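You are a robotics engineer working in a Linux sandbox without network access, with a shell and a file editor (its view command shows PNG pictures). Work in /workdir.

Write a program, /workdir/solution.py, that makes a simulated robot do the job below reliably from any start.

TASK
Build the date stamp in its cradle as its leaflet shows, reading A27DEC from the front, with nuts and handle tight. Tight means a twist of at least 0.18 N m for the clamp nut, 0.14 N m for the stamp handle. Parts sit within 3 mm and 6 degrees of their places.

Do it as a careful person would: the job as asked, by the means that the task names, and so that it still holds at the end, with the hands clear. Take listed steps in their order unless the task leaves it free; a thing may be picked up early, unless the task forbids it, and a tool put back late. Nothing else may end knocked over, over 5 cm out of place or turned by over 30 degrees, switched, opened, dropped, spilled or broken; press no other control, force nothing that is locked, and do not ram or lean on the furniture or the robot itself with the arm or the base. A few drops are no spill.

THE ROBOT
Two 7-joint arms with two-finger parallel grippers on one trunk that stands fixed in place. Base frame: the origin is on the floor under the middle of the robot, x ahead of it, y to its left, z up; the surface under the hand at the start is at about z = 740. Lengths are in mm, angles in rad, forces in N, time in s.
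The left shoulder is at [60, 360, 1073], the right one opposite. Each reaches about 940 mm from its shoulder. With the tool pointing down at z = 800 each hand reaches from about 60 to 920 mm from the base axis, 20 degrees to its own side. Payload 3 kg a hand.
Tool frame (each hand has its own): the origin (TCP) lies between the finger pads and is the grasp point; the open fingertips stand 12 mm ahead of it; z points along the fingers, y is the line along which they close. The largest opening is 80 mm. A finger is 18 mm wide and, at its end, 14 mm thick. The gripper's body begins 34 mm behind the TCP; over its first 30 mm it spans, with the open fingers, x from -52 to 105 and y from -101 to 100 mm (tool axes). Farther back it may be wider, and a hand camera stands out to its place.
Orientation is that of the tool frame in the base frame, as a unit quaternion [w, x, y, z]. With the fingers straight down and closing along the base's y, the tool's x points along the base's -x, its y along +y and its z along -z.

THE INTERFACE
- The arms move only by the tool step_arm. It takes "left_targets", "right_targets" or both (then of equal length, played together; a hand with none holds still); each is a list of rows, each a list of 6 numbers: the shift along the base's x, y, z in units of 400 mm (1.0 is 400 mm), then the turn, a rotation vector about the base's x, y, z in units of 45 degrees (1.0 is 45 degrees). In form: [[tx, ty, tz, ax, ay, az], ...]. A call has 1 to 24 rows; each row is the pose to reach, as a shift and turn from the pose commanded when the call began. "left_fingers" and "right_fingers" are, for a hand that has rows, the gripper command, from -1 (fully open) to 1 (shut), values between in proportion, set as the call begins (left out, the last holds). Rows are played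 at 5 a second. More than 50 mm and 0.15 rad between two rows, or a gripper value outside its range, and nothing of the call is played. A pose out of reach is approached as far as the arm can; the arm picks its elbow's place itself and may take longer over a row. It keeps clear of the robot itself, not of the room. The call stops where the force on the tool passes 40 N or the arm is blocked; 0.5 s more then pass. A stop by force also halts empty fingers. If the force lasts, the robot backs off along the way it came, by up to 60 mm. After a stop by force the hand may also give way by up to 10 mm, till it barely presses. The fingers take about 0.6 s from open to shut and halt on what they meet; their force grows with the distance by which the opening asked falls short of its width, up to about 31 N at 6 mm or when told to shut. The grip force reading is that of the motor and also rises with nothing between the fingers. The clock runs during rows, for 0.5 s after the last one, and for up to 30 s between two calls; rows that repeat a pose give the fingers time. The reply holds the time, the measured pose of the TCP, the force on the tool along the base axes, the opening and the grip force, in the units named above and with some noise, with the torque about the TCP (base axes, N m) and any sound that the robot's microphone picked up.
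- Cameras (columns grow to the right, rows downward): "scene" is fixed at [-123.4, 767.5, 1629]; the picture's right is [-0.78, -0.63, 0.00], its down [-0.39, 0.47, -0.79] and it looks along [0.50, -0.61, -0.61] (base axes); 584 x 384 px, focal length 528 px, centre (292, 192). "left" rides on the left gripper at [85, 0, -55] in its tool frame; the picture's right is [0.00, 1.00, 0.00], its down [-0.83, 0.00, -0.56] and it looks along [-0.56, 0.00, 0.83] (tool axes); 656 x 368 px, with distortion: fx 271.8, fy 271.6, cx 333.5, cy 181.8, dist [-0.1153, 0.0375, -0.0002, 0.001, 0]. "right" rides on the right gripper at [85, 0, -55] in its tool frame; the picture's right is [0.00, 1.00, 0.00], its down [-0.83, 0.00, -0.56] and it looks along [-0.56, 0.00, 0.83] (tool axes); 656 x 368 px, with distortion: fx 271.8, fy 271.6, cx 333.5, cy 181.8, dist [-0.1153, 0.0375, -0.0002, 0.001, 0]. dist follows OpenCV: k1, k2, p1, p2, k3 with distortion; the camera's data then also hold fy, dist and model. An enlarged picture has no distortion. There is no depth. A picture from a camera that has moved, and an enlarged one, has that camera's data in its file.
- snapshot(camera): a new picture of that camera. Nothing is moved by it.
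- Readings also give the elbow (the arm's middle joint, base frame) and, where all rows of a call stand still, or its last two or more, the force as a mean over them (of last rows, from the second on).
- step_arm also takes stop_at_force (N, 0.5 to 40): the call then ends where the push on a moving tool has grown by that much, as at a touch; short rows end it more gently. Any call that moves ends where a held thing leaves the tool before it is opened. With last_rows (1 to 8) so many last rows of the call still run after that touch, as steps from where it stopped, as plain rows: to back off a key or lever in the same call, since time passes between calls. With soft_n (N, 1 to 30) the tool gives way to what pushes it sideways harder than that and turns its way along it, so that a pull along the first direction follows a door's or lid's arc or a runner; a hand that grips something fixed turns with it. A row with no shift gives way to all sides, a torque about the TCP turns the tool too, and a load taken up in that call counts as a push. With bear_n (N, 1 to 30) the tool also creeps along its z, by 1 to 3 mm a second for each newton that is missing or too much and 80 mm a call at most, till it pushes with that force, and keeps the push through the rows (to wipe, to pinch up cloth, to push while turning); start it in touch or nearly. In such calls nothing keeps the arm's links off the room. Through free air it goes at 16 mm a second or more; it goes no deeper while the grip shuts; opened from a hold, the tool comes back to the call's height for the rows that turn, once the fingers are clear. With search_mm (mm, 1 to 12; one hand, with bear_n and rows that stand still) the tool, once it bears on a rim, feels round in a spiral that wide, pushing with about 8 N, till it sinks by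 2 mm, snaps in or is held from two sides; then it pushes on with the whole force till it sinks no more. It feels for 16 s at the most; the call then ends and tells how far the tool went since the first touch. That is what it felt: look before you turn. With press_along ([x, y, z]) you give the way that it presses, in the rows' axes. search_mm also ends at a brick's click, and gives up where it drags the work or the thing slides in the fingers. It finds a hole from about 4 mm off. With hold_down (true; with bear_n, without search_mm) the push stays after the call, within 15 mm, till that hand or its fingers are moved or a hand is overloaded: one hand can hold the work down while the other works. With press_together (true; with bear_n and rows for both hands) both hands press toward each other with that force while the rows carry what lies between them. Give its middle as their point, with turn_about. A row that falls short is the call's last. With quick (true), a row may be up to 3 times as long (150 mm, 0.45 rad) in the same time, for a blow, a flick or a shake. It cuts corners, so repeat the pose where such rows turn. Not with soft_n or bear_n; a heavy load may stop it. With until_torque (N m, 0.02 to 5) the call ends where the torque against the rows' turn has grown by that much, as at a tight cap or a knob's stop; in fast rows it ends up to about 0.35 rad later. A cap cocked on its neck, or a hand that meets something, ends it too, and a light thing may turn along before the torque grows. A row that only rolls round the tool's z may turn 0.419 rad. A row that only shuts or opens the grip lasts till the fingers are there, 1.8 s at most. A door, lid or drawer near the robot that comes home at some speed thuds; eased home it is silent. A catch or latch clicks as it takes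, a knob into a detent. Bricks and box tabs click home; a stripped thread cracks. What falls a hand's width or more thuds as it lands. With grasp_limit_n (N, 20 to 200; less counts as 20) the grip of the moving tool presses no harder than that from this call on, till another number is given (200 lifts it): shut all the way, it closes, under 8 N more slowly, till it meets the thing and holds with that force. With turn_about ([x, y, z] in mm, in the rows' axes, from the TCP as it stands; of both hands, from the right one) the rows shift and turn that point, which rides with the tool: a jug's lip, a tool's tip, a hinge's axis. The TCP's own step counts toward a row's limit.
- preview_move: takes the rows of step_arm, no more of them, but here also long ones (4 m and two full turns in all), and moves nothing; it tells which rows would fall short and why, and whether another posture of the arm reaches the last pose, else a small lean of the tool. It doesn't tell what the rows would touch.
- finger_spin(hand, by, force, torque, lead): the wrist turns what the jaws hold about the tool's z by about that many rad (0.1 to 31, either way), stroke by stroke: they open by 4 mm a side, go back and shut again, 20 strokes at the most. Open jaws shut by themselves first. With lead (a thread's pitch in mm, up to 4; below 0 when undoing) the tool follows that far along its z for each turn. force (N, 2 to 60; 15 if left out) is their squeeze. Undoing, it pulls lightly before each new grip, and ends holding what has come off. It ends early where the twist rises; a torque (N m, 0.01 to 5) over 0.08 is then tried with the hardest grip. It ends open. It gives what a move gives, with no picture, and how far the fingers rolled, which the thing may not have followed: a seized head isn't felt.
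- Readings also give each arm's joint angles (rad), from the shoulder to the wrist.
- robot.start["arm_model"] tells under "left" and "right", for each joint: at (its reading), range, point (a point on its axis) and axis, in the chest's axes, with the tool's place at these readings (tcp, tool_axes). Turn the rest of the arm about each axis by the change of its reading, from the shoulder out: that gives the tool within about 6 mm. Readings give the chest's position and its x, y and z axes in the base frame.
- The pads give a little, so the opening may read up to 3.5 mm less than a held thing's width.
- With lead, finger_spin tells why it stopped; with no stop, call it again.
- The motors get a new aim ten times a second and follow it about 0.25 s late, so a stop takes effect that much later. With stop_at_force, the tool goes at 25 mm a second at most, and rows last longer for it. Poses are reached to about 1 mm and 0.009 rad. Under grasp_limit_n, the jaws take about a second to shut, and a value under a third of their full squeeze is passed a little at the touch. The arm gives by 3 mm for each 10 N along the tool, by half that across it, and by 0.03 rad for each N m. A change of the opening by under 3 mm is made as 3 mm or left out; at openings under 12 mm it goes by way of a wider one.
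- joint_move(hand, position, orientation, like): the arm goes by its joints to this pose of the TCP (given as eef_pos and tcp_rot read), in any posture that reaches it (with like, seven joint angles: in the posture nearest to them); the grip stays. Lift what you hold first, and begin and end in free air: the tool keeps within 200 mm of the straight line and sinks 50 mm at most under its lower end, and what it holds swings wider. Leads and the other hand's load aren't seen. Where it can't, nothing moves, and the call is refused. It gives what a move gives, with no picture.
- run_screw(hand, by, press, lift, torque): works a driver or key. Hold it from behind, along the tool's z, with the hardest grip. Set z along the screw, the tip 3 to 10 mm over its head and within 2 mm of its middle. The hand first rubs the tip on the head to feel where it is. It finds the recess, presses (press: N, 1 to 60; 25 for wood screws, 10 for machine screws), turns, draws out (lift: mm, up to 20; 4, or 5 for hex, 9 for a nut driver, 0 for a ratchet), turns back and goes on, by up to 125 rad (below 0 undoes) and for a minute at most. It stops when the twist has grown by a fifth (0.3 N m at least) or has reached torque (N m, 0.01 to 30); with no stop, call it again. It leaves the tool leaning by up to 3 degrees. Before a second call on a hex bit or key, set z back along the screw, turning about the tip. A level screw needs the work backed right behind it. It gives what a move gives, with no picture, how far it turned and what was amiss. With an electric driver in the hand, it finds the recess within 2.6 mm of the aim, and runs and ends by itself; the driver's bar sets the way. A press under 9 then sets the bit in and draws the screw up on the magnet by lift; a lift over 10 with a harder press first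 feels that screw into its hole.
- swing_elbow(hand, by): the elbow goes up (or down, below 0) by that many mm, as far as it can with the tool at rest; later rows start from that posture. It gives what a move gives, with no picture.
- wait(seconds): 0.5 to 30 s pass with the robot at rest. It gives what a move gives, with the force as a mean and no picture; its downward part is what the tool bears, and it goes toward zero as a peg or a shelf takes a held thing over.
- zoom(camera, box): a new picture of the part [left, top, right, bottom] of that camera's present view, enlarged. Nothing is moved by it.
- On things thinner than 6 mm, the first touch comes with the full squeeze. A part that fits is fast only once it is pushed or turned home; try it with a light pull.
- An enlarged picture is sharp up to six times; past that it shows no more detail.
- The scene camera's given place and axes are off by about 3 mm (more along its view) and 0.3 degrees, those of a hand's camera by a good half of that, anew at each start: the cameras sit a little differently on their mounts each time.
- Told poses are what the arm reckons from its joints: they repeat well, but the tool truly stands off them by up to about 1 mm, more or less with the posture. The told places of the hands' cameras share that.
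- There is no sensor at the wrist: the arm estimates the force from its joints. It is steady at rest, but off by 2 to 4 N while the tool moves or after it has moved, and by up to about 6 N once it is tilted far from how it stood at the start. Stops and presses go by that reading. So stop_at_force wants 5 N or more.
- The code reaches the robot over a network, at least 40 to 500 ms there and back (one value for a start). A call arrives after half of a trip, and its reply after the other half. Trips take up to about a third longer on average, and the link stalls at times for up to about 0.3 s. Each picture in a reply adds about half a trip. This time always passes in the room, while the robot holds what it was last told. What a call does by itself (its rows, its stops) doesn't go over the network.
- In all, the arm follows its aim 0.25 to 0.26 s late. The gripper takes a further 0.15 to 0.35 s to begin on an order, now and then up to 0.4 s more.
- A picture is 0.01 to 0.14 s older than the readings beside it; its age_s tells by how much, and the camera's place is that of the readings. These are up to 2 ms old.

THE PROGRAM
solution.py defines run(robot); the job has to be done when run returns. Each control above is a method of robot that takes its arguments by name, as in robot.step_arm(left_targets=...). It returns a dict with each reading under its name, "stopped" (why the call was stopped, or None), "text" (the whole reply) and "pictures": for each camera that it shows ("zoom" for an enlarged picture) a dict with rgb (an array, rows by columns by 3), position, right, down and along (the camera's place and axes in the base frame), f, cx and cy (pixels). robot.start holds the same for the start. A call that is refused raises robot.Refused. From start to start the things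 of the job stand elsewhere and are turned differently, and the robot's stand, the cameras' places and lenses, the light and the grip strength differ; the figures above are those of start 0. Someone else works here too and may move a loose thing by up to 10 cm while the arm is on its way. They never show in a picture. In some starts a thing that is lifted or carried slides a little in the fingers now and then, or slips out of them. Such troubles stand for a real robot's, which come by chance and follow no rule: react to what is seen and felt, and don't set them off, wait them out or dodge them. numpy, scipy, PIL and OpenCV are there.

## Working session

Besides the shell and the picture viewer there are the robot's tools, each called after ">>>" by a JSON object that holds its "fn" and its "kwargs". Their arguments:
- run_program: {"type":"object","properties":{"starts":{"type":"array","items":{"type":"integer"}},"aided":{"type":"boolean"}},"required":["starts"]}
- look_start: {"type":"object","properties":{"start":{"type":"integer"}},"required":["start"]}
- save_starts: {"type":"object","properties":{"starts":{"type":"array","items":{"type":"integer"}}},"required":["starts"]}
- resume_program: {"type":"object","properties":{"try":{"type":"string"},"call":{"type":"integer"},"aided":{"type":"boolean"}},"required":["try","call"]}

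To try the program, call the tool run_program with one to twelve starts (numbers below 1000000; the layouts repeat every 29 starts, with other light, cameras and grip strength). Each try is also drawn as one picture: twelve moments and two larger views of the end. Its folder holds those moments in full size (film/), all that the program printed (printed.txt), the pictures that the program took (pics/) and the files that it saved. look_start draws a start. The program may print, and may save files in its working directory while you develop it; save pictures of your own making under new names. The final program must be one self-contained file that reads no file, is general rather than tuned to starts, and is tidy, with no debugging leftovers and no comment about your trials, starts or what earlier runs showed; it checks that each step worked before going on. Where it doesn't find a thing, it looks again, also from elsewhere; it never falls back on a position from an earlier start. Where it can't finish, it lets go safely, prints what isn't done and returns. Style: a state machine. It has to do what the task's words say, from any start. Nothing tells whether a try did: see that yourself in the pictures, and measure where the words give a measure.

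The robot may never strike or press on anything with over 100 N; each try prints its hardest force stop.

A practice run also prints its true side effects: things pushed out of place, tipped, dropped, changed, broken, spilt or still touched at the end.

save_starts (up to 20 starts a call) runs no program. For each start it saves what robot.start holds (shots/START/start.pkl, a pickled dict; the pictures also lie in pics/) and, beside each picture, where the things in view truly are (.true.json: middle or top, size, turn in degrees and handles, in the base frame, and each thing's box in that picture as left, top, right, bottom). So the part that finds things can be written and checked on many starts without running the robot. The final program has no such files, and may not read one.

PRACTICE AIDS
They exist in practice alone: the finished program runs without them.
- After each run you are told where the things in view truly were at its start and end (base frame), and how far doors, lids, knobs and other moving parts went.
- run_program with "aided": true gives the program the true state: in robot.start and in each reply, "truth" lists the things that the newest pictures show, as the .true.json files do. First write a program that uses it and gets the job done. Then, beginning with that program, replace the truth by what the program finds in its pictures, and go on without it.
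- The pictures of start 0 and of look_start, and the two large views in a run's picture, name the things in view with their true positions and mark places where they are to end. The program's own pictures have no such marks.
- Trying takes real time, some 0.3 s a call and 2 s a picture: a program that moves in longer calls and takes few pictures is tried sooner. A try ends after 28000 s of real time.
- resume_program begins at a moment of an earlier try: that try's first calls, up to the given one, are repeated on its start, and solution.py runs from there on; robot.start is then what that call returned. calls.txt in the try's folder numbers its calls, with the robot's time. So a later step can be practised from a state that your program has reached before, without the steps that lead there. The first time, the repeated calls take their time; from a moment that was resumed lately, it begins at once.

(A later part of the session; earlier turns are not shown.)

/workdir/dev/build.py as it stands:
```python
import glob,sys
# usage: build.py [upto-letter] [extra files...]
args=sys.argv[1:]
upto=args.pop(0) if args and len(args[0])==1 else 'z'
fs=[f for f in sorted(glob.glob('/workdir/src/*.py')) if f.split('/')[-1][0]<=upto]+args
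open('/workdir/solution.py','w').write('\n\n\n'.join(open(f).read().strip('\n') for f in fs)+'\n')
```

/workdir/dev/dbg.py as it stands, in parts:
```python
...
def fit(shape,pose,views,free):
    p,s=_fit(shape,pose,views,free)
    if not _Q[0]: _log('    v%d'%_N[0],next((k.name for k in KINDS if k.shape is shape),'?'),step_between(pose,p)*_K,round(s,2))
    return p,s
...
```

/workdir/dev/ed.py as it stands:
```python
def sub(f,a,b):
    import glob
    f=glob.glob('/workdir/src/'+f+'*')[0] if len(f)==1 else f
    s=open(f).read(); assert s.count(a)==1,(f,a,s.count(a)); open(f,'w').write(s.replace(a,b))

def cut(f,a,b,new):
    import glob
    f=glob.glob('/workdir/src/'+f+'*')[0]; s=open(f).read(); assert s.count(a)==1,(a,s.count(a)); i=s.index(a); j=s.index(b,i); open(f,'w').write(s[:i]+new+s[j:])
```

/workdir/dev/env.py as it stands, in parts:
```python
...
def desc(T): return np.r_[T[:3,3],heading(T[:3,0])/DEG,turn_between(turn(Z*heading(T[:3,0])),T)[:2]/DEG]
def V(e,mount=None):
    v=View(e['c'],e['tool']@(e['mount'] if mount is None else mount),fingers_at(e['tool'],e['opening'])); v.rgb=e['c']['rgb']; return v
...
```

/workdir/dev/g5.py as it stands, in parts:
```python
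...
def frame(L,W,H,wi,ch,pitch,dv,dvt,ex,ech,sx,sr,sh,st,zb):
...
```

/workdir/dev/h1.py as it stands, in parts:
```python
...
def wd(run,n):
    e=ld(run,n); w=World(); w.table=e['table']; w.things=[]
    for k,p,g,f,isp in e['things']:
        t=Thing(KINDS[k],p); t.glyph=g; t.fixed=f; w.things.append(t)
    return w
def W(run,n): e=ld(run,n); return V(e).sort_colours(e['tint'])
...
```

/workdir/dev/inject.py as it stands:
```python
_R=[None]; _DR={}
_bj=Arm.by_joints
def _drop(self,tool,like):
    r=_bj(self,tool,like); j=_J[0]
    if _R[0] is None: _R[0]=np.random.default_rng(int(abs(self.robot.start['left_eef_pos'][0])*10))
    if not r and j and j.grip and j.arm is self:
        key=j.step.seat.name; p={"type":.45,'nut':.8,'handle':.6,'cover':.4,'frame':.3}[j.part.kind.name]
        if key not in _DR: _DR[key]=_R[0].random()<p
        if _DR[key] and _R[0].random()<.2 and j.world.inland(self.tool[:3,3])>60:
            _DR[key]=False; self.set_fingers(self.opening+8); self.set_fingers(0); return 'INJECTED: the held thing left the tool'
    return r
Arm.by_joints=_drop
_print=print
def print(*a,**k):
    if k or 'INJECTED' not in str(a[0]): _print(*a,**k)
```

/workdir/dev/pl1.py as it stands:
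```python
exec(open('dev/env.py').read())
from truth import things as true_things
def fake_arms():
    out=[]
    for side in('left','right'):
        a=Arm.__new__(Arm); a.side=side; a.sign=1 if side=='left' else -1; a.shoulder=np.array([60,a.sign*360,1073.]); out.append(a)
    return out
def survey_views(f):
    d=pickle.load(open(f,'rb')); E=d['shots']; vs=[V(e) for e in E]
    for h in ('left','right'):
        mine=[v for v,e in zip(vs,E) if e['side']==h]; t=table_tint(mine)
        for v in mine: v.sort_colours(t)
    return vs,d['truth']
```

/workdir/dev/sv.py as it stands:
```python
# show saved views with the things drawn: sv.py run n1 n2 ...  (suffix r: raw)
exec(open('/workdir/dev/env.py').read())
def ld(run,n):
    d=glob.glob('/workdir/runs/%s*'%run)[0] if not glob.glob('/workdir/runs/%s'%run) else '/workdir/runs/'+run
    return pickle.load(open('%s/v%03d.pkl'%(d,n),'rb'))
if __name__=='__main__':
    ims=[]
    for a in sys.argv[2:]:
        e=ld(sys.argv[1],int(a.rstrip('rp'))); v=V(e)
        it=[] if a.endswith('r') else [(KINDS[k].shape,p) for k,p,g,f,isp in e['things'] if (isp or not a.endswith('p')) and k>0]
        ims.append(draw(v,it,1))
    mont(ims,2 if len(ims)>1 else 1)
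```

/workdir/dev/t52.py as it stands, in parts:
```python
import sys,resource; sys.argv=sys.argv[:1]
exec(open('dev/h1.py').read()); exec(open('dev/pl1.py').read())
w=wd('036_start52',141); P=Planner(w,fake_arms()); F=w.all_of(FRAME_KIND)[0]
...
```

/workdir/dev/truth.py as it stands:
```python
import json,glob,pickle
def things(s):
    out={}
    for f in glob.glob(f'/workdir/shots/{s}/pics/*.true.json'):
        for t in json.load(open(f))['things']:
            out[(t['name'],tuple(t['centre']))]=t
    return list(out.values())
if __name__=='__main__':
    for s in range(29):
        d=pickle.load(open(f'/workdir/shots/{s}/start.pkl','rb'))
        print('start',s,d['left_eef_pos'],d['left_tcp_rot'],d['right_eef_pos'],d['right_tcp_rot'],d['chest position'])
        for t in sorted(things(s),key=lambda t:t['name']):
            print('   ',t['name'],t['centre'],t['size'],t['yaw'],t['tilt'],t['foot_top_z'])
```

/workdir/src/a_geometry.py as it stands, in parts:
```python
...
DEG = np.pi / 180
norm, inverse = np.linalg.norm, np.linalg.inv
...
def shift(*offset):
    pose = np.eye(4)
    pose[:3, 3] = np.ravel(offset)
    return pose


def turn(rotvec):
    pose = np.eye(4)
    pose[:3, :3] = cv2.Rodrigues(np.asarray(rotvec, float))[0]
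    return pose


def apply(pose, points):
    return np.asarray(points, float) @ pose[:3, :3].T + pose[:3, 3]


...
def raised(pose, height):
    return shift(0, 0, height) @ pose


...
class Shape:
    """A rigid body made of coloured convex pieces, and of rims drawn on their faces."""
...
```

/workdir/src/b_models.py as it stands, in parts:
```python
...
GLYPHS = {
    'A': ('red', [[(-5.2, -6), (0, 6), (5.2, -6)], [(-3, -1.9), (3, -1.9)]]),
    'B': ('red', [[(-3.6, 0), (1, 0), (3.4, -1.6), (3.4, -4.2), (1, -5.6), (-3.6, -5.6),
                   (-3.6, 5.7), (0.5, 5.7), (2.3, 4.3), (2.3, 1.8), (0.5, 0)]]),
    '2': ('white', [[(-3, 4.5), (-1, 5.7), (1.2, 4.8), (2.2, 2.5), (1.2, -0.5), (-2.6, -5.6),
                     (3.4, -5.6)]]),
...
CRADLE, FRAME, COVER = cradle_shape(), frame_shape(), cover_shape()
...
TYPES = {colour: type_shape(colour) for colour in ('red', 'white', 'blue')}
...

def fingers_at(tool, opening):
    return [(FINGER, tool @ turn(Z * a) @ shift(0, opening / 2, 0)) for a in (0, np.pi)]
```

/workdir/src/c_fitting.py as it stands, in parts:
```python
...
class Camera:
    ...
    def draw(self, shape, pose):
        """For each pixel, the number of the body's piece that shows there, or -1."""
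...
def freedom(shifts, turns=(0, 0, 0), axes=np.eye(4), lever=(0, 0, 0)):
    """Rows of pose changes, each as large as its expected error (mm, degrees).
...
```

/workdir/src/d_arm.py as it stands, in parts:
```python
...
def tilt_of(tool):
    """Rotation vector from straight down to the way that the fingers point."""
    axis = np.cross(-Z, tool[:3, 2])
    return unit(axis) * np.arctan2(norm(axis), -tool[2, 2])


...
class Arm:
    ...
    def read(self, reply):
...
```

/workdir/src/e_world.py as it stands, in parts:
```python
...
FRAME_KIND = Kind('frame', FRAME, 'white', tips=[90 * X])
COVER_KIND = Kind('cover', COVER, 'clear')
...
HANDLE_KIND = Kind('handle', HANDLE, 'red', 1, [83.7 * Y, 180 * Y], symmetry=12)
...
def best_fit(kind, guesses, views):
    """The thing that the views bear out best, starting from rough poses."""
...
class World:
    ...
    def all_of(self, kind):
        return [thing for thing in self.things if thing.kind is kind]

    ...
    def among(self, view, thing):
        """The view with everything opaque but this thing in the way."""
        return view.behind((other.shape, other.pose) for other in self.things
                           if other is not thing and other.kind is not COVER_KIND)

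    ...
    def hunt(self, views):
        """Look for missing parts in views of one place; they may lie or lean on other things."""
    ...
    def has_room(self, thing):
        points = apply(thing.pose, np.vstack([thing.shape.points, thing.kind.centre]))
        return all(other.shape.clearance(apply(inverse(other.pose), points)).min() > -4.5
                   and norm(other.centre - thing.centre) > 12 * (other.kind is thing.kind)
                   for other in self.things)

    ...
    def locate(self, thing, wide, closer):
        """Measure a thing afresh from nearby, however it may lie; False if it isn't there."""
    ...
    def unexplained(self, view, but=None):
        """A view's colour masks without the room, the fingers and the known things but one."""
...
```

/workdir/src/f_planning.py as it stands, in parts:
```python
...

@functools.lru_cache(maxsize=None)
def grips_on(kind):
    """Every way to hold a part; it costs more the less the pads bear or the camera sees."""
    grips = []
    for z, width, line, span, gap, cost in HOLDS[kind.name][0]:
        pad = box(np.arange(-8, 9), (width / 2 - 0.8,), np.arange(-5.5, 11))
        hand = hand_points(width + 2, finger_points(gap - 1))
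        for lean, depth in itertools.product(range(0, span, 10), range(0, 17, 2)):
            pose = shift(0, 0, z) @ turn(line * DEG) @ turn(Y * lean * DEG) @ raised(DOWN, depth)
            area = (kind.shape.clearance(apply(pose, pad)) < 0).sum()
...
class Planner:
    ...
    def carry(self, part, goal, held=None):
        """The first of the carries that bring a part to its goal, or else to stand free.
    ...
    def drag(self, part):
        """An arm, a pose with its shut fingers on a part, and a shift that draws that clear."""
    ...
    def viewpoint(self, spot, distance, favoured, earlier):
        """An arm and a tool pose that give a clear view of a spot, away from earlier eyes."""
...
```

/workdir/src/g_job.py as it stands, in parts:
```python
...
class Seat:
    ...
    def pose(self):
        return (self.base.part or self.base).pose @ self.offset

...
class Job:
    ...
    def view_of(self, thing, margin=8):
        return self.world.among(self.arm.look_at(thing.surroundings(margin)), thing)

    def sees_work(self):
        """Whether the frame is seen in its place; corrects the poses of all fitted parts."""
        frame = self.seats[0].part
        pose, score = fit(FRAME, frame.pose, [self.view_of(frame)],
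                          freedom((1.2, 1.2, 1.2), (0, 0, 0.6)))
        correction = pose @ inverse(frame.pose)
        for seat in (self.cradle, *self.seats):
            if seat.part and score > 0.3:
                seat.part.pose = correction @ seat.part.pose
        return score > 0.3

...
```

View /workdir/dev/m.png

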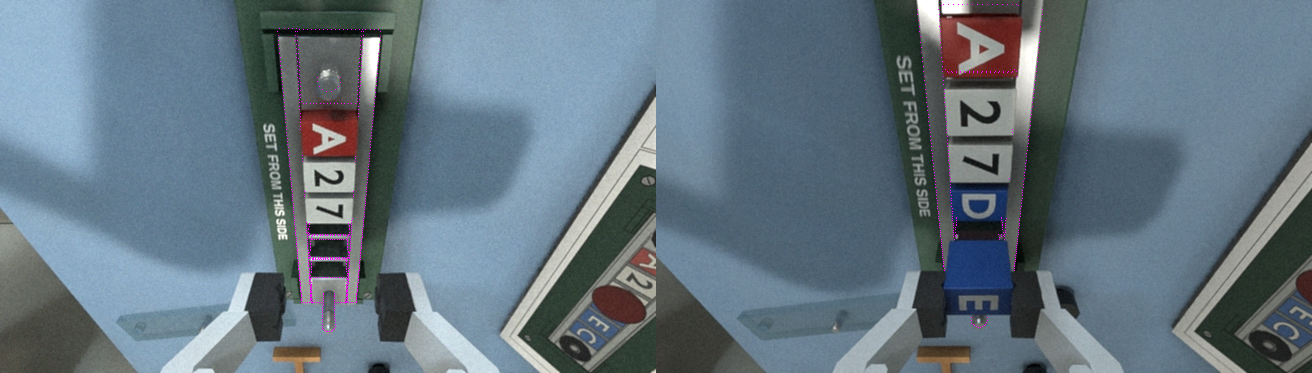

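```bash
cd /workdir && python3 - <<'EOF'
exec(open('dev/ed.py').read())
sub('b','''def fingers_at(tool, opening):''','''@functools.lru_cache(maxsize=None)
def frame_with(glyphs):
    """The frame as one body with the types that are set in it."""
    types = [(TYPES[GLYPHS[glyph][0]].pieces[0][0] + slot, glyph)
             for glyph, slot in zip(TEXT, SLOTS) if glyph in glyphs]
    return Shape(FRAME.pieces + types)


def fingers_at(tool, opening):''')
EOF
cat > dev/t96.py <<'EOF'
import sys,re; A=sys.argv[1:]; sys.argv=sys.argv[:1]
exec(open('dev/h1.py').read())
for run in A:
    ns=[int(x) for x in re.findall(r'v(\d+) frame \[',open('runs/%s/trace.txt'%run).read())]; D=[]
    for n in ns:
        w=wd(run,n); F=w.all_of(FRAME_KIND)[0]; g=''.join(t.glyph for t in w.things if t.fixed and t.glyph)
        if F.fixed and g: D.append((n,w,F,g))
    D=D[:16]+D[-4:]; F0=D[0][2].pose.copy(); F0[:3,3]=np.median([d[2].pose[:3,3] for d in D],0); out=[]
    for n,w,F,g in D:
        v=V(ld(run,n)); row=[]
        for dy in (-1.5,1.5):
            C=shift(0,dy,0)@F0@inverse(F.pose)
            for t in w.things:
                if t.fixed: t.pose=C@t.pose
            R=[fit(sh,F.pose,[w.among(v,F)],freedom((1.2,1.2,1.2),(0,0,.6))) for sh in(FRAME,frame_with(g))]
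            row.append([np.r_[(p-F0)[:3,3],s] for p,s in R])
        out.append(row)
    o=np.array(out)
    for k,name in enumerate(('old','new')):
        sp=abs(o[:,0,k,1]-o[:,1,k,1]); print(run[4:],name,'mean',o[:,:,k].mean((0,1)),'std',o[:,:,k,:3].std((0,1)),'spread>1:',(sp>1).sum(),'minscore %.2f'%o[:,:,k,3].min(),flush=True)
EOF
python3 dev/t96.py 038_start95 038_start116 038_start122 038_start108 038_start112
```

```text
start95 old mean [ 0.07  0.09 -0.01  0.71] std [0.47 0.83 0.23] spread>1: 9 minscore 0.63
start95 new mean [ 0.09 -0.13 -0.01  0.72] std [0.46 0.52 0.23] spread>1: 1 minscore 0.63
start116 old mean [-0.05 -0.03 -0.01  0.72] std [0.23 0.57 0.22] spread>1: 2 minscore 0.60
start116 new mean [-0.05 -0.07  0.01  0.72] std [0.23 0.37 0.25] spread>1: 0 minscore 0.63
start122 old mean [-0.    0.28  0.05  0.72] std [0.27 0.77 0.2 ] spread>1: 5 minscore 0.55
start122 new mean [0.   0.09 0.08 0.73] std [0.29 0.49 0.24] spread>1: 1 minscore 0.60
start108 old mean [-0.13  0.13  0.06  0.74] std [0.32 0.65 0.21] spread>1: 3 minscore 0.66
start108 new mean [-0.13  0.11  0.16  0.74] std [0.31 0.66 0.2 ] spread>1: 3 minscore 0.67
start112 old mean [0.12 0.06 0.01 0.76] std [0.34 0.36 0.21] spread>1: 0 minscore 0.64
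start112 new mean [0.13 0.07 0.03 0.75] std [0.34 0.36 0.22] spread>1: 0 minscore 0.66
```

```bash
cd /workdir && python3 - <<'EOF'
exec(open('dev/ed.py').read())
sub('g','''        pose, score = fit(FRAME, frame.pose, [self.view_of(frame)],
''','''        glyphs = ''.join(seat.glyph for seat in self.seats if seat.glyph and seat.part)
        pose, score = fit(frame_with(glyphs), frame.pose, [self.view_of(frame)],
''')
EOF
cat > dev/t114.py <<'EOF'
import sys; sys.argv=sys.argv[:1]
exec(open('dev/h1.py').read()); exec(open('dev/pl1.py').read())
for run,n in (('038_start114',201),('038_start95',124),('038_start105',146)):
    w=wd(run,n); P=Planner(w,fake_arms()); p=w.things[[t[4] for t in ld(run,n)['things']].index(True)]; t=time.time(); d=P.drag(p)
    print(run,p.kind.name,desc(p.pose),d and (d[0].side,d[1][:3,3],tilt_of(d[1])/DEG,d[2]),'%.1fs'%(time.time()-t))
for i in range(4):
    c=P.carry(p,None)
    if not c: print('none'); break
    T=c.start@c.grip.pose; print(c.grip.width,apply(T,10*Z),tilt_of(T)/DEG); P.bumps.append(raised(T,6))
EOF
python3 dev/t114.py; python3 dev/build.py dev/dbg.py dev/inject.py
```

```text
038_start114 nut [869.8  -82.99 746.46 139.76 -45.18 -16.8 ] ('right', array([861.01, -76.52, 780.31]), array([ -0., -30.,   0.]), array([-17.22, -41.57,   0.  ])) 0.4s
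038_start95 cover [760.69  63.75 753.93  90.55  -0.27  -5.54] None 0.5s
038_start105 type [578.42 252.58 747.84 -10.75  16.79  88.42] ('left', array([594.68, 249.49, 769.84]), array([ 0., -0.,  0.]), array([-45.,   0.,   0.])) 0.6s
24 [597.39 248.97 751.78] [-1.87 -9.82  0.  ]
24 [597.39 248.97 751.78] [-1.87 -9.82  0.  ]
none
```

>>> {"fn": "run_program", "kwargs": {"starts": [105,96,97,100,103,106,109,113]}}

```text
start 105: the program ran to its end; ended at 2228 s after 1071 calls; force stops 0; side effects: none; picture: runs/039_start105/film.png
truly, at the start (base frame, mm): type frame middle [513.0, -241.0, 762.0], turned -9.0 degrees; letter a type middle [697.0, 192.0, 756.0], turned 76.0 degrees; figure two type middle [699.0, 141.0, 756.0], turned -159.0 degrees; figure seven type middle [444.0, 54.0, 748.0], turned -112.0 degrees; letter d type middle [596.0, 313.0, 756.0], turned -161.0 degrees; letter e type middle [411.0, 146.0, 756.0], turned 50.0 degrees; letter c type middle [455.0, 284.0, 756.0], turned 137.0 degrees; clear cover middle [500.0, -81.0, 748.0], turned -138.0 degrees; clamp nut middle [759.0, -189.0, 749.0], turned -51.0 degrees; clamp nut middle [721.0, -305.0, 749.0], turned -82.0 degrees; stamp handle middle [800.0, -383.0, 755.0], turned 136.0 degrees; figure three type middle [506.0, 129.0, 762.0], turned -89.0 degrees; figure four type middle [506.0, 89.0, 762.0], turned -89.0 degrees; letter b type middle [640.0, 230.0, 762.0], turned -90.0 degrees; figure holder middle [506.0, 109.0, 749.0], turned -89.0 degrees; cover rest middle [600.0, -345.0, 746.0], turned -90.0 degrees
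truly, at the end (base frame, mm): type frame middle [635.0, -75.0, 782.0], turned 90.0 degrees; letter a type middle [634.0, -26.0, 772.0], turned -90.0 degrees; figure two type middle [635.0, -46.0, 772.0], turned -89.0 degrees; figure seven type middle [635.0, -65.0, 772.0], turned -90.0 degrees; letter d type middle [635.0, -85.0, 772.0], turned -90.0 degrees; letter e type middle [635.0, -104.0, 772.0], turned -90.0 degrees; letter c type middle [635.0, -124.0, 772.0], turned -90.0 degrees; clear cover middle [636.0, -75.0, 796.0], turned -90.0 degrees; clamp nut middle [635.0, -148.0, 805.0], turned -156.0 degrees; clamp nut middle [635.0, -2.0, 805.0], turned -80.0 degrees; stamp handle middle [636.0, -75.0, 832.0], turned -23.0 degrees; cover rest middle [600.0, -345.0, 746.0], turned -90.0 degrees; figure three type middle [506.0, 129.0, 762.0], turned -89.0 degrees; letter b type middle [640.0, 230.0, 762.0], turned -90.0 degrees
fit the left clamp nut: the nut is not as it was last seen
The stamp is built.

start 96: the program ran to its end; ended at 2107 s after 967 calls; force stops 0; side effects: none; picture: runs/039_start96/film.png
truly, at the start (base frame, mm): type frame middle [456.0, -366.0, 762.0], turned -77.0 degrees; letter a type middle [473.0, 349.0, 756.0], turned -125.0 degrees; figure two type middle [654.0, 52.0, 756.0], turned 84.0 degrees; figure seven type middle [699.0, 270.0, 756.0], turned -23.0 degrees; letter d type middle [447.0, 138.0, 756.0], turned 13.0 degrees; letter e type middle [727.0, 40.0, 756.0], turned 180.0 degrees; letter c type middle [716.0, 92.0, 756.0], turned -7.0 degrees; clear cover middle [490.0, -151.0, 748.0], turned -109.0 degrees; clamp nut middle [709.0, -229.0, 749.0], turned -153.0 degrees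; clamp nut middle [720.0, -294.0, 749.0], turned -86.0 degrees; stamp handle middle [823.0, -392.0, 755.0], turned -67.0 degrees; cover rest middle [600.0, -345.0, 746.0], turned -90.0 degrees; letter b type middle [640.0, 230.0, 762.0], turned -90.0 degrees; letter holder middle [640.0, 190.0, 749.0], turned -90.0 degrees; figure four type middle [520.0, 170.0, 762.0], turned -90.0 degrees; figure three type middle [520.0, 210.0, 762.0], turned -90.0 degrees
truly, at the end (base frame, mm): type frame middle [635.0, -75.0, 782.0], turned -90.0 degrees; letter a type middle [635.0, -26.0, 772.0], turned -90.0 degrees; figure two type middle [635.0, -45.0, 772.0], turned -90.0 degrees; figure seven type middle [635.0, -65.0, 772.0], turned -90.0 degrees; letter d type middle [635.0, -85.0, 772.0], turned -89.0 degrees; letter e type middle [635.0, -104.0, 772.0], turned -90.0 degrees; letter c type middle [636.0, -124.0, 772.0], turned -90.0 degrees; clear cover middle [636.0, -75.0, 796.0], turned -90.0 degrees; clamp nut middle [635.0, -148.0, 805.0], turned -106.0 degrees; clamp nut middle [635.0, -2.0, 805.0], turned -164.0 degrees; stamp handle middle [636.0, -75.0, 832.0], turned -94.0 degrees; figure three type middle [520.0, 210.0, 762.0], turned -90.0 degrees; figure four type middle [520.0, 170.0, 762.0], turned -90.0 degrees; cover rest middle [600.0, -345.0, 746.0], turned -90.0 degrees; figure holder middle [520.0, 190.0, 749.0], turned -90.0 degrees; spray bottle middle [200.0, 660.0, 885.0], turned 90.0 degrees
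truly, parts that move: spray bottle trigger turns from 0 (shut) to 20 (open) degrees: -0 at the start, -0 to -0 on the way, -0 at the end
The stamp is built.

start 97: the program ran to its end; ended at 625 s after 307 calls; force stops 0; side effects: none; picture: runs/039_start97/film.png
truly, at the start (base frame, mm): type frame middle [500.0, -299.0, 762.0], turned 96.0 degrees; letter a type middle [761.0, 97.0, 756.0], turned 102.0 degrees; figure two type middle [576.0, 106.0, 756.0], turned 16.0 degrees; figure seven type middle [765.0, 185.0, 756.0], turned -42.0 degrees; letter d type middle [511.0, 326.0, 756.0], turned 43.0 degrees; letter e type middle [428.0, -236.0, 756.0], turned 113.0 degrees; letter c type middle [497.0, 63.0, 756.0], turned -61.0 degrees; clear cover middle [600.0, -102.0, 760.0], turned -122.0 degrees; clamp nut middle [745.0, -176.0, 749.0], turned -94.0 degrees; clamp nut middle [690.0, -316.0, 749.0], turned -78.0 degrees; stamp handle middle [739.0, -507.0, 755.0], turned -38.0 degrees; figure four type middle [520.0, 170.0, 762.0], turned -90.0 degrees; cover rest middle [600.0, -345.0, 746.0], turned -90.0 degrees; figure three type middle [520.0, 210.0, 762.0], turned -90.0 degrees; figure holder middle [520.0, 190.0, 749.0], turned -90.0 degrees; letter b type middle [640.0, 230.0, 762.0], turned -90.0 degrees
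truly, at the end (base frame, mm): type frame middle [517.0, -148.0, 762.0], turned 90.0 degrees; letter a type middle [761.0, 97.0, 756.0], turned 102.0 degrees; figure two type middle [576.0, 106.0, 756.0], turned 16.0 degrees; figure seven type middle [765.0, 185.0, 756.0], turned -42.0 degrees; letter d type middle [511.0, 326.0, 756.0], turned 43.0 degrees; letter e type middle [428.0, -236.0, 756.0], turned 113.0 degrees; letter c type middle [497.0, 63.0, 756.0], turned -61.0 degrees; clear cover middle [636.0, -22.0, 773.0], turned -92.0 degrees; clamp nut middle [745.0, -176.0, 749.0], turned -94.0 degrees; clamp nut middle [690.0, -316.0, 749.0], turned -78.0 degrees; stamp handle middle [739.0, -507.0, 755.0], turned -38.0 degrees; figure three type middle [520.0, 210.0, 762.0], turned -90.0 degrees; figure four type middle [520.0, 170.0, 762.0], turned -90.0 degrees; cover rest middle [600.0, -345.0, 746.0], turned -90.0 degrees; figure holder middle [520.0, 190.0, 749.0], turned -90.0 degrees; letter b type middle [640.0, 230.0, 762.0], turned -90.0 degrees
fit the type frame: the cover is not as it was last seen
fit the type frame: it did not go home
fit the type frame: it did not go home
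fit the type frame: it did not go home
fit the type frame: it did not go home
fit the type frame: it did not go home
fit the type frame: it did not go home
fit the type frame: it did not go home
fit the type frame: it did not go home
fit the type frame: it did not go home
fit the type frame: it did not go home
fit the type frame: it did not go home
fit the type frame: the part keeps sliding in the fingers
Not done: fit the type frame, fit the type A, fit the type 2, fit the type 7, fit the type D, fit the type E, fit the type C, fit the clear cover, fit the right clamp nut, run down the right clamp nut, fit the left clamp nut, run down the left clamp nut, tighten the left clamp nut, fit the stamp handle, run down the stamp handle, tighten the stamp handle.

start 100: the program ran to its end; ended at 2901 s after 1247 calls; force stops 0; side effects: none; picture: runs/039_start100/film.png
truly, at the start (base frame, mm): type frame middle [550.0, -121.0, 762.0], turned -97.0 degrees; letter a type middle [819.0, 91.0, 756.0], turned 164.0 degrees; figure two type middle [786.0, 209.0, 756.0], turned 112.0 degrees; figure seven type middle [520.0, 39.0, 756.0], turned -103.0 degrees; letter d type middle [489.0, -83.0, 756.0], turned -175.0 degrees; letter e type middle [815.0, -33.0, 756.0], turned -41.0 degrees; letter c type middle [558.0, 78.0, 756.0], turned -65.0 degrees; clear cover middle [684.0, -260.0, 760.0], turned 80.0 degrees; clamp nut middle [749.0, -269.0, 749.0], turned -74.0 degrees; clamp nut middle [770.0, -339.0, 749.0], turned -28.0 degrees; stamp handle middle [696.0, -467.0, 776.0], turned -116.0 degrees; cover rest middle [650.0, -345.0, 746.0], turned -90.0 degrees; docket tray middle [470.0, 900.0, 783.0], turned 0.0 degrees
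truly, at the end (base frame, mm): type frame middle [685.0, -75.0, 782.0], turned -90.0 degrees; letter a type middle [685.0, -26.0, 772.0], turned -90.0 degrees; figure two type middle [685.0, -46.0, 772.0], turned -90.0 degrees; figure seven type middle [685.0, -65.0, 772.0], turned -90.0 degrees; letter d type middle [685.0, -85.0, 772.0], turned -90.0 degrees; letter e type middle [685.0, -104.0, 772.0], turned -90.0 degrees; letter c type middle [685.0, -124.0, 772.0], turned -90.0 degrees; clear cover middle [686.0, -75.0, 796.0], turned -90.0 degrees; clamp nut middle [685.0, -148.0, 805.0], turned 21.0 degrees; clamp nut middle [685.0, -2.0, 805.0], turned -52.0 degrees; stamp handle middle [686.0, -75.0, 832.0], turned 61.0 degrees; figure three type middle [570.0, 210.0, 762.0], turned -90.0 degrees; figure four type middle [570.0, 170.0, 762.0], turned -90.0 degrees; figure holder middle [570.0, 190.0, 749.0], turned -90.0 degrees; cover rest middle [650.0, -345.0, 746.0], turned -90.0 degrees
fit the type 2: stopped in row 5 (left hand): the held thing left the tool; the commanded pose is now the measured one
fit the type E: stopped (right hand): the held thing left the tool; the commanded pose is now the measured one
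fit the stamp handle: stopped in row 4 (right hand): the held thing left the tool; the commanded pose is now the measured one
fit the stamp handle: stopped (right hand): the held thing left the tool; the commanded pose is now the measured one
The stamp is built.

start 103: the program ran to its end; ended at 2439 s after 1208 calls; force stops 0; side effects: none; picture: runs/039_start103/film.png
truly, at the start (base frame, mm): type frame middle [597.0, -383.0, 762.0], turned 83.0 degrees; letter a type middle [820.0, 160.0, 756.0], turned 67.0 degrees; figure two type middle [849.0, 369.0, 756.0], turned 118.0 degrees; figure seven type middle [682.0, 180.0, 756.0], turned 134.0 degrees; letter d type middle [569.0, 31.0, 756.0], turned 1.0 degrees; letter e type middle [672.0, 350.0, 756.0], turned -149.0 degrees; letter c type middle [535.0, 378.0, 756.0], turned 171.0 degrees; clear cover middle [679.0, -5.0, 759.0], turned -34.0 degrees; clamp nut middle [748.0, -190.0, 749.0], turned 114.0 degrees; clamp nut middle [798.0, -232.0, 749.0], turned -91.0 degrees; stamp handle middle [843.0, -422.0, 755.0], turned 160.0 degrees; figure four type middle [620.0, 220.0, 762.0], turned -90.0 degrees; figure three type middle [620.0, 260.0, 762.0], turned -90.0 degrees; figure holder middle [620.0, 240.0, 749.0], turned -90.0 degrees; cover rest middle [700.0, -295.0, 746.0], turned -90.0 degrees; letter b type middle [740.0, 280.0, 762.0], turned -90.0 degrees
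truly, at the end (base frame, mm): type frame middle [735.0, -25.0, 782.0], turned 90.0 degrees; letter a type middle [735.0, 23.0, 772.0], turned -90.0 degrees; figure two type middle [735.0, 4.0, 772.0], turned -90.0 degrees; figure seven type middle [735.0, -16.0, 772.0], turned -90.0 degrees; letter d type middle [735.0, -35.0, 772.0], turned -90.0 degrees; letter e type middle [735.0, -55.0, 772.0], turned -90.0 degrees; letter c type middle [735.0, -74.0, 772.0], turned -90.0 degrees; clear cover middle [735.0, -25.0, 796.0], turned -90.0 degrees; clamp nut middle [735.0, -98.0, 805.0], turned 85.0 degrees; clamp nut middle [735.0, 48.0, 805.0], turned -133.0 degrees; stamp handle middle [735.0, -25.0, 832.0], turned -145.0 degrees; figure three type middle [620.0, 260.0, 762.0], turned -90.0 degrees; spray bottle middle [300.0, 710.0, 885.0], turned 90.0 degrees; figure four type middle [620.0, 220.0, 762.0], turned -90.0 degrees; figure holder middle [620.0, 240.0, 749.0], turned -90.0 degrees
The stamp is built.

start 106: the program ran to its end; ended at 1932 s after 862 calls; force stops 0; side effects: none; picture: runs/039_start106/film.png
truly, at the start (base frame, mm): type frame middle [624.0, -140.0, 762.0], turned -51.0 degrees; letter a type middle [821.0, 54.0, 756.0], turned -29.0 degrees; figure two type middle [617.0, -27.0, 756.0], turned -86.0 degrees; figure seven type middle [605.0, 75.0, 756.0], turned 79.0 degrees; letter d type middle [616.0, 131.0, 756.0], turned -71.0 degrees; letter e type middle [678.0, 143.0, 756.0], turned -48.0 degrees; letter c type middle [739.0, 415.0, 756.0], turned 141.0 degrees; clear cover middle [612.0, -397.0, 748.0], turned -29.0 degrees; clamp nut middle [734.0, -197.0, 749.0], turned 19.0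 degrees; clamp nut middle [737.0, -364.0, 749.0], turned 114.0 degrees; stamp handle middle [830.0, -468.0, 755.0], turned -65.0 degrees; cover rest middle [642.0, -322.0, 746.0], turned -86.0 degrees; figure four type middle [620.0, 220.0, 762.0], turned -90.0 degrees; figure three type middle [620.0, 260.0, 762.0], turned -90.0 degrees; figure holder middle [620.0, 240.0, 749.0], turned -90.0 degrees; letter b type middle [740.0, 280.0, 762.0], turned -90.0 degrees
truly, at the end (base frame, mm): type frame middle [735.0, -25.0, 782.0], turned -90.0 degrees; letter a type middle [735.0, 24.0, 772.0], turned -90.0 degrees; figure two type middle [735.0, 4.0, 772.0], turned -90.0 degrees; figure seven type middle [735.0, -15.0, 772.0], turned -90.0 degrees; letter d type middle [735.0, -35.0, 772.0], turned -90.0 degrees; letter e type middle [735.0, -54.0, 772.0], turned -89.0 degrees; letter c type middle [736.0, -74.0, 772.0], turned -90.0 degrees; clear cover middle [735.0, -25.0, 796.0], turned 91.0 degrees; clamp nut middle [735.0, -98.0, 805.0], turned 32.0 degrees; clamp nut middle [735.0, 48.0, 805.0], turned -171.0 degrees; stamp handle middle [735.0, -25.0, 832.0], turned -151.0 degrees; figure three type middle [620.0, 260.0, 762.0], turned -90.0 degrees; spray bottle middle [300.0, 710.0, 885.0], turned 90.0 degrees; figure four type middle [620.0, 220.0, 762.0], turned -90.0 degrees; cover rest middle [642.0, -322.0, 746.0], turned -86.0 degrees; figure holder middle [620.0, 240.0, 749.0], turned -90.0 degrees
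The stamp is built.

start 109: the program ran to its end; ended at 2420 s after 1229 calls; force stops 0; side effects: none; picture: runs/039_start109/film.png
truly, at the start (base frame, mm): type frame middle [439.0, -330.0, 762.0], turned -55.0 degrees; letter a type middle [746.0, 193.0, 756.0], turned -129.0 degrees; figure two type middle [678.0, 111.0, 756.0], turned -79.0 degrees; figure seven type middle [449.0, -180.0, 756.0], turned -8.0 degrees; letter d type middle [669.0, 343.0, 756.0], turned 55.0 degrees; letter e type middle [511.0, 355.0, 756.0], turned 87.0 degrees; letter c type middle [392.0, 33.0, 756.0], turned 46.0 degrees; clear cover middle [567.0, -368.0, 755.0], turned 72.0 degrees; clamp nut middle [622.0, -207.0, 749.0], turned -118.0 degrees; clamp nut middle [669.0, -340.0, 749.0], turned -162.0 degrees; stamp handle middle [733.0, -380.0, 755.0], turned 101.0 degrees; letter holder middle [590.0, 240.0, 749.0], turned -90.0 degrees; letter b type middle [590.0, 280.0, 762.0], turned -90.0 degrees; figure four type middle [470.0, 220.0, 762.0], turned -90.0 degrees; figure three type middle [470.0, 260.0, 762.0], turned -90.0 degrees; figure holder middle [470.0, 240.0, 749.0], turned -90.0 degrees
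truly, at the end (base frame, mm): type frame middle [585.0, -25.0, 782.0], turned -90.0 degrees; letter a type middle [584.0, 24.0, 772.0], turned -90.0 degrees; figure two type middle [585.0, 4.0, 772.0], turned -90.0 degrees; figure seven type middle [585.0, -15.0, 772.0], turned -90.0 degrees; letter d type middle [585.0, -35.0, 772.0], turned -90.0 degrees; letter e type middle [585.0, -54.0, 772.0], turned -90.0 degrees; letter c type middle [585.0, -74.0, 772.0], turned -90.0 degrees; clear cover middle [585.0, -25.0, 796.0], turned -90.0 degrees; clamp nut middle [585.0, -98.0, 805.0], turned -81.0 degrees; clamp nut middle [585.0, 48.0, 805.0], turned -99.0 degrees; stamp handle middle [585.0, -25.0, 832.0], turned 175.0 degrees; figure three type middle [470.0, 260.0, 762.0], turned -90.0 degrees; figure four type middle [470.0, 220.0, 762.0], turned -90.0 degrees; figure holder middle [470.0, 240.0, 749.0], turned -90.0 degrees; letter b type middle [590.0, 280.0, 762.0], turned -90.0 degrees; cover rest middle [550.0, -245.0, 746.0], turned -92.0 degrees
fit the type 2: stopped in row 4 (right hand): the held thing left the tool; the commanded pose is now the measured one
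fit the type 7: stopped (left hand): the held thing left the tool; the commanded pose is now the measured one
fit the right clamp nut: the fingers did not close on the part as they should
The stamp is built.

start 113: the program ran to its end; ended at 1461 s after 744 calls; force stops 0; side effects: none; picture: runs/039_start113/film.png
truly, at the start (base frame, mm): type frame middle [553.0, -139.0, 762.0], turned -118.0 degrees; letter a type middle [751.0, 190.0, 756.0], turned -111.0 degrees; figure two type middle [577.0, 108.0, 756.0], turned 23.0 degrees; figure seven type middle [789.0, -71.0, 756.0], turned 29.0 degrees; letter d type middle [488.0, 13.0, 756.0], turned 64.0 degrees; letter e type middle [766.0, 96.0, 756.0], turned 57.0 degrees; letter c type middle [631.0, 154.0, 756.0], turned 48.0 degrees; clear cover middle [685.0, -263.0, 754.0], turned 79.0 degrees; clamp nut middle [776.0, -207.0, 749.0], turned 178.0 degrees; clamp nut middle [782.0, -312.0, 749.0], turned -85.0 degrees; stamp handle middle [851.0, -346.0, 755.0], turned 53.0 degrees; figure four type middle [570.0, 220.0, 762.0], turned -90.0 degrees; figure three type middle [570.0, 260.0, 762.0], turned -90.0 degrees; figure holder middle [570.0, 240.0, 749.0], turned -90.0 degrees; letter b type middle [690.0, 280.0, 762.0], turned -90.0 degrees; letter holder middle [690.0, 240.0, 749.0], turned -90.0 degrees
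truly, at the end (base frame, mm): type frame middle [685.0, -26.0, 782.0], turned -90.0 degrees; letter a type middle [685.0, 23.0, 772.0], turned -90.0 degrees; figure two type middle [685.0, 4.0, 772.0], turned -90.0 degrees; figure seven type middle [685.0, -16.0, 772.0], turned -90.0 degrees; letter d type middle [685.0, -36.0, 772.0], turned -90.0 degrees; letter e type middle [685.0, -55.0, 772.0], turned -90.0 degrees; letter c type middle [685.0, -74.0, 772.0], turned -91.0 degrees; clear cover middle [686.0, -26.0, 796.0], turned 90.0 degrees; clamp nut middle [685.0, -99.0, 805.0], turned -72.0 degrees; clamp nut middle [685.0, 47.0, 805.0], turned -45.0 degrees; stamp handle middle [960.0, -204.0, 755.0], turned 128.0 degrees; figure three type middle [570.0, 260.0, 762.0], turned -90.0 degrees; figure four type middle [570.0, 220.0, 762.0], turned -90.0 degrees; figure holder middle [570.0, 240.0, 749.0], turned -90.0 degrees; cover rest middle [629.0, -312.0, 746.0], turned -104.0 degrees
fit the stamp handle: the handle cannot be taken as it lies
fit the stamp handle: no camera can be brought to see it
fit the stamp handle: no camera can be brought to see it
fit the stamp handle: no camera can be brought to see it
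fit the stamp handle: no camera can be brought to see it
fit the stamp handle: no camera can be brought to see it
fit the stamp handle: no camera can be brought to see it
fit the stamp handle: no camera can be brought to see it
fit the stamp handle: no camera can be brought to see it
fit the stamp handle: no camera can be brought to see it
fit the stamp handle: no camera can be brought to see it
fit the stamp handle: no camera can be brought to see it
Not done: fit the stamp handle, run down the stamp handle, tighten the stamp handle.
```

```bash
cd /workdir; grep -c INJECTED runs/039*/trace.txt | cut -d: -f2 | tr '\n' ' '; echo; grep -v -E 'ELBOW|new (type|nut|holder|rest|leaflet|handle)' runs/039_start97/trace.txt | sed -E 's/ +/ /g' | cut -c1-125 | sed -n 3,48p
```

```text
4 3 5 2 2 4 4 1 
 v4 ? [ 0.39 0.13 -2.08 0. 0.1 0. ] 0.83
9 SURVEY fit type frame right 0
 v12 new cradle None [634.2 -75.3 740. 90. 0. ] 0.73
 v12 new frame None [ 499.2 -299.2 740. 95.9 0. ] 0.76
 v12 new cover None [ 597. -101.8 746. 58.6 12.4] 0.65
 v14 cradle [ 1.12 0.58 0.25 0. 0. -0.1 ] 0.71
70 INSPECT fit type frame right 0.5
 v18 locate True cover None [ 598. -100.1 749.3 58. 22.5] 0.58
 plan ('right', 6, 'lean', np.float64(0.0), '[ 0. 0. 20.5]', 'tilts', [23, 0], '[ 708. -240. 740. 0. 0.]', False) 1s
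87 PICK fit type frame right 0.5
 v19 cover [-1.23 0.54 -0.22 -0.66 -1.04 -0.02] 0.33
 !! the cover is not as it was last seen open 15.8 [ 604.8 -104.6 823. 147.9 157.3]
101 RECOVER fit type frame right 1.5
103 INSPECT fit type frame right 2.0
 v23 locate True cover None [ 599.8 -102.4 753.2 -121.8 0.1] 0.54
 plan ('left', 36, 'lean', np.float64(0.0), '[ 0. 0. 13.]', 'tilts', [0, 0], '[756. 288. 740. -45. 0.]', False) 0s
127 PICK fit type frame left 2.0
 v24 cover [-0.42 -0.25 0.28 -0.33 -0.08 -0.09] 0.58
 feel [-0.38 0.22 -0.01 0.26 -0.05 0.16]
 feel [ 0.29 -0.27 -0.41 -0.32 0.28 -0.25]
 shut 35.0 31.6
 v25 held cover [ 0.03 -0.01 0.08 -0. 0.02 -0.12] 0.56
148 CARRY fit type frame left 2.0
 plan ('left', 36, 'lean', np.float64(0.0), '[ 0.03 0.01 13.08]', 'tilts', [1, 0], '[756. 288. 740. -45. 0.]', False) 0s
 way [806. 799. 799. 798. 797. 800. 800. 800. 799. 795.]
 shut 0.0 23.6
 !! INJECTED: the held thing left the tool open 0.0 [634.5 -15.6 798.3 74.9 179.4]
155 RECOVER fit type frame left 3.0
159 SEARCH fit type frame left 3.5
176 INSPECT fit type frame left 4.0
 v29 new cover None [ 429.4 -316.9 753.5 94.7 13.1] 0.36
 v30 locate True frame None [ 500. -298.7 739.8 95.9 0. ] 0.69
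 plan ('right', 40, 'lean', np.float64(0.0), '[ 0. 0. 14.]', 'tilts', [0, 0], '[635.3 -74.7 760.2 89.9 0. ]', True) 1s
200 PICK fit type frame right 4.0
 v31 frame [-0.35 0.19 0.21 0. 0. -0.09] 0.72
 feel [ 0.14 -0.77 0.13 -0.18 0.32 0.35]
 feel [ 0.24 0.43 -0.37 0.09 -0.08 -0.13]
 shut 39.9 31.2
 v32 held frame [ 0.68 -0.01 -0.5 -0.02 -0.12 -0.08] 0.69
217 CARRY fit type frame right 4.0
 plan ('right', 40, 'lean', np.float64(0.1), '[ 0.68 0.01 13.5 ]', 'tilts', [0, 0], '[635.3 -74.7 760.2 89.9 0. ]', True) 0s
 way [794. 794. 795. 796. 796. 796. 798.]
 v33 held frame [ 0. 0. -0.1 -0. -0. 0. ] 0.68
226 INSERT fit type frame right 4.0
 feel [ 0.36 -0.7 2.95 0.53 0.26 0.04]
 feel [ 0.46 -0.8 19.35 0.53 0.26 -0.13]
```

```bash
cd /workdir && n=$(grep -n 'fit stamp handle' runs/039_start113/trace.txt | head -1 | cut -d: -f1); tail -n +$n runs/039_start113/trace.txt | grep -E 'locate|plan|!!| new |way|DRAG' | sed -E 's/ +/ /g' | cut -c1-130 | head -14
```

```text
 v158 locate True handle None [ 873.7 -317.3 750.3 -127.3 83.7] 0.65
 plan ('right', 33.5, 'lean', np.float64(50.0), '[-1.53 0. 58.29]', 'tilts', [34, 50], '[ 744. -216. 740. 105. 0.]', False) 3s
 plan ('right', 33.5, 'lean', np.float64(50.2), '[-1.06 0.05 58.33]', 'tilts', [34, 50], '[ 744. -216. 740. 105. 0.]', False) 5s
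 way NOWAY
 !! INJECTED: the held thing left the tool open 0.0 [ 790.7 -290.2 866.9 169.9 142.2]
 v163 new handle None [ 992.6 -191.8 751.9 -158.8 82. ] 0.61
 v167 locate True handle None [ 994.1 -190.4 750. -142.2 82.6] 0.61
 plan None 2s
 plan None 5s
 !! the handle cannot be taken as it lies open 80.0 [ 905.4 -204.6 851.4 -116.6 150.2]
 !! no camera can be brought to see it open 80.0 [ 898.5 -199.6 869.3 -116.7 150.2]
 !! no camera can be brought to see it open 80.0 [ 891.7 -195. 887.1 -116.7 150.2]
 !! no camera can be brought to see it open 80.0 [ 891.7 -195. 887.1 -116.7 150.2]
 !! no camera can be brought to see it open 80.0 [ 891.7 -195. 887.1 -116.7 150.2]
```

```bash
cd /workdir && cat > dev/t97.py <<'EOF'
import sys; sys.argv=sys.argv[:1]
exec(open('dev/h1.py').read()); exec(open('dev/pl1.py').read())
run='039_start113'; w=wd(run,167); P=Planner(w,fake_arms()); p=w.all_of(HANDLE_KIND)[0]
w.locate(p,W(run,166),[V(ld(run,n)) for n in(165,167)]); d=P.drag(p)
print(p.centre,d and (d[0].side,d[1][:3,3],tilt_of(d[1])/DEG,d[2]),[bool(P.viewpoint(p.centre,k,None,[])) for k in(185,250,330)])
run='039_start97'; w=wd(run,28); vs=[W(run,n) for n in(26,27,28)]; cr=w.credit
def credit(t,*a): r=cr(t,*a); print(t.kind.name,desc(t.pose),'%.2f %.2f'%(t.score,r)); return r
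w.credit=credit; w.hunt(vs)
T=shift(636,-22,767)@turn(Z*88*DEG); t=best_fit(COVER_KIND,[T],[w.among(v,None) for v in vs]); print('true start'); credit(t,vs,[w.unexplained(v) for v in vs]); print(w.has_room(t))
cv2.imwrite('dev/m.png',np.hstack([draw(vs[0],[],1)[40:330,120:540],draw(vs[1],[(COVER,t.pose)],1)[40:330,120:540],np.uint8(127+127*np.dstack([vs[0].paint['clear']]*3))[40:330,120:540]]))
EOF
python3 dev/t97.py | tail -14
```

```text
[ 960.75 -203.17  754.61] None [False, True, True]
cover [632.73 -15.97 766.98  80.31   8.92  -0.37] 0.47 0.62
cover [641.56   3.15 762.66  76.42   1.55 -15.4 ] 0.27 0.37
cover [632.47 -15.88 767.34  80.15   8.72  -0.45] 0.47 0.63
cover [635.84   3.59 770.38  80.03   8.61  -0.73] 0.34 0.46
cover [609.6    6.41 791.51  82.59   8.66 -17.86] 0.28 0.35
true start
cover [632.47 -15.97 767.39  80.29   8.94  -0.11] 0.47 0.62
True
```

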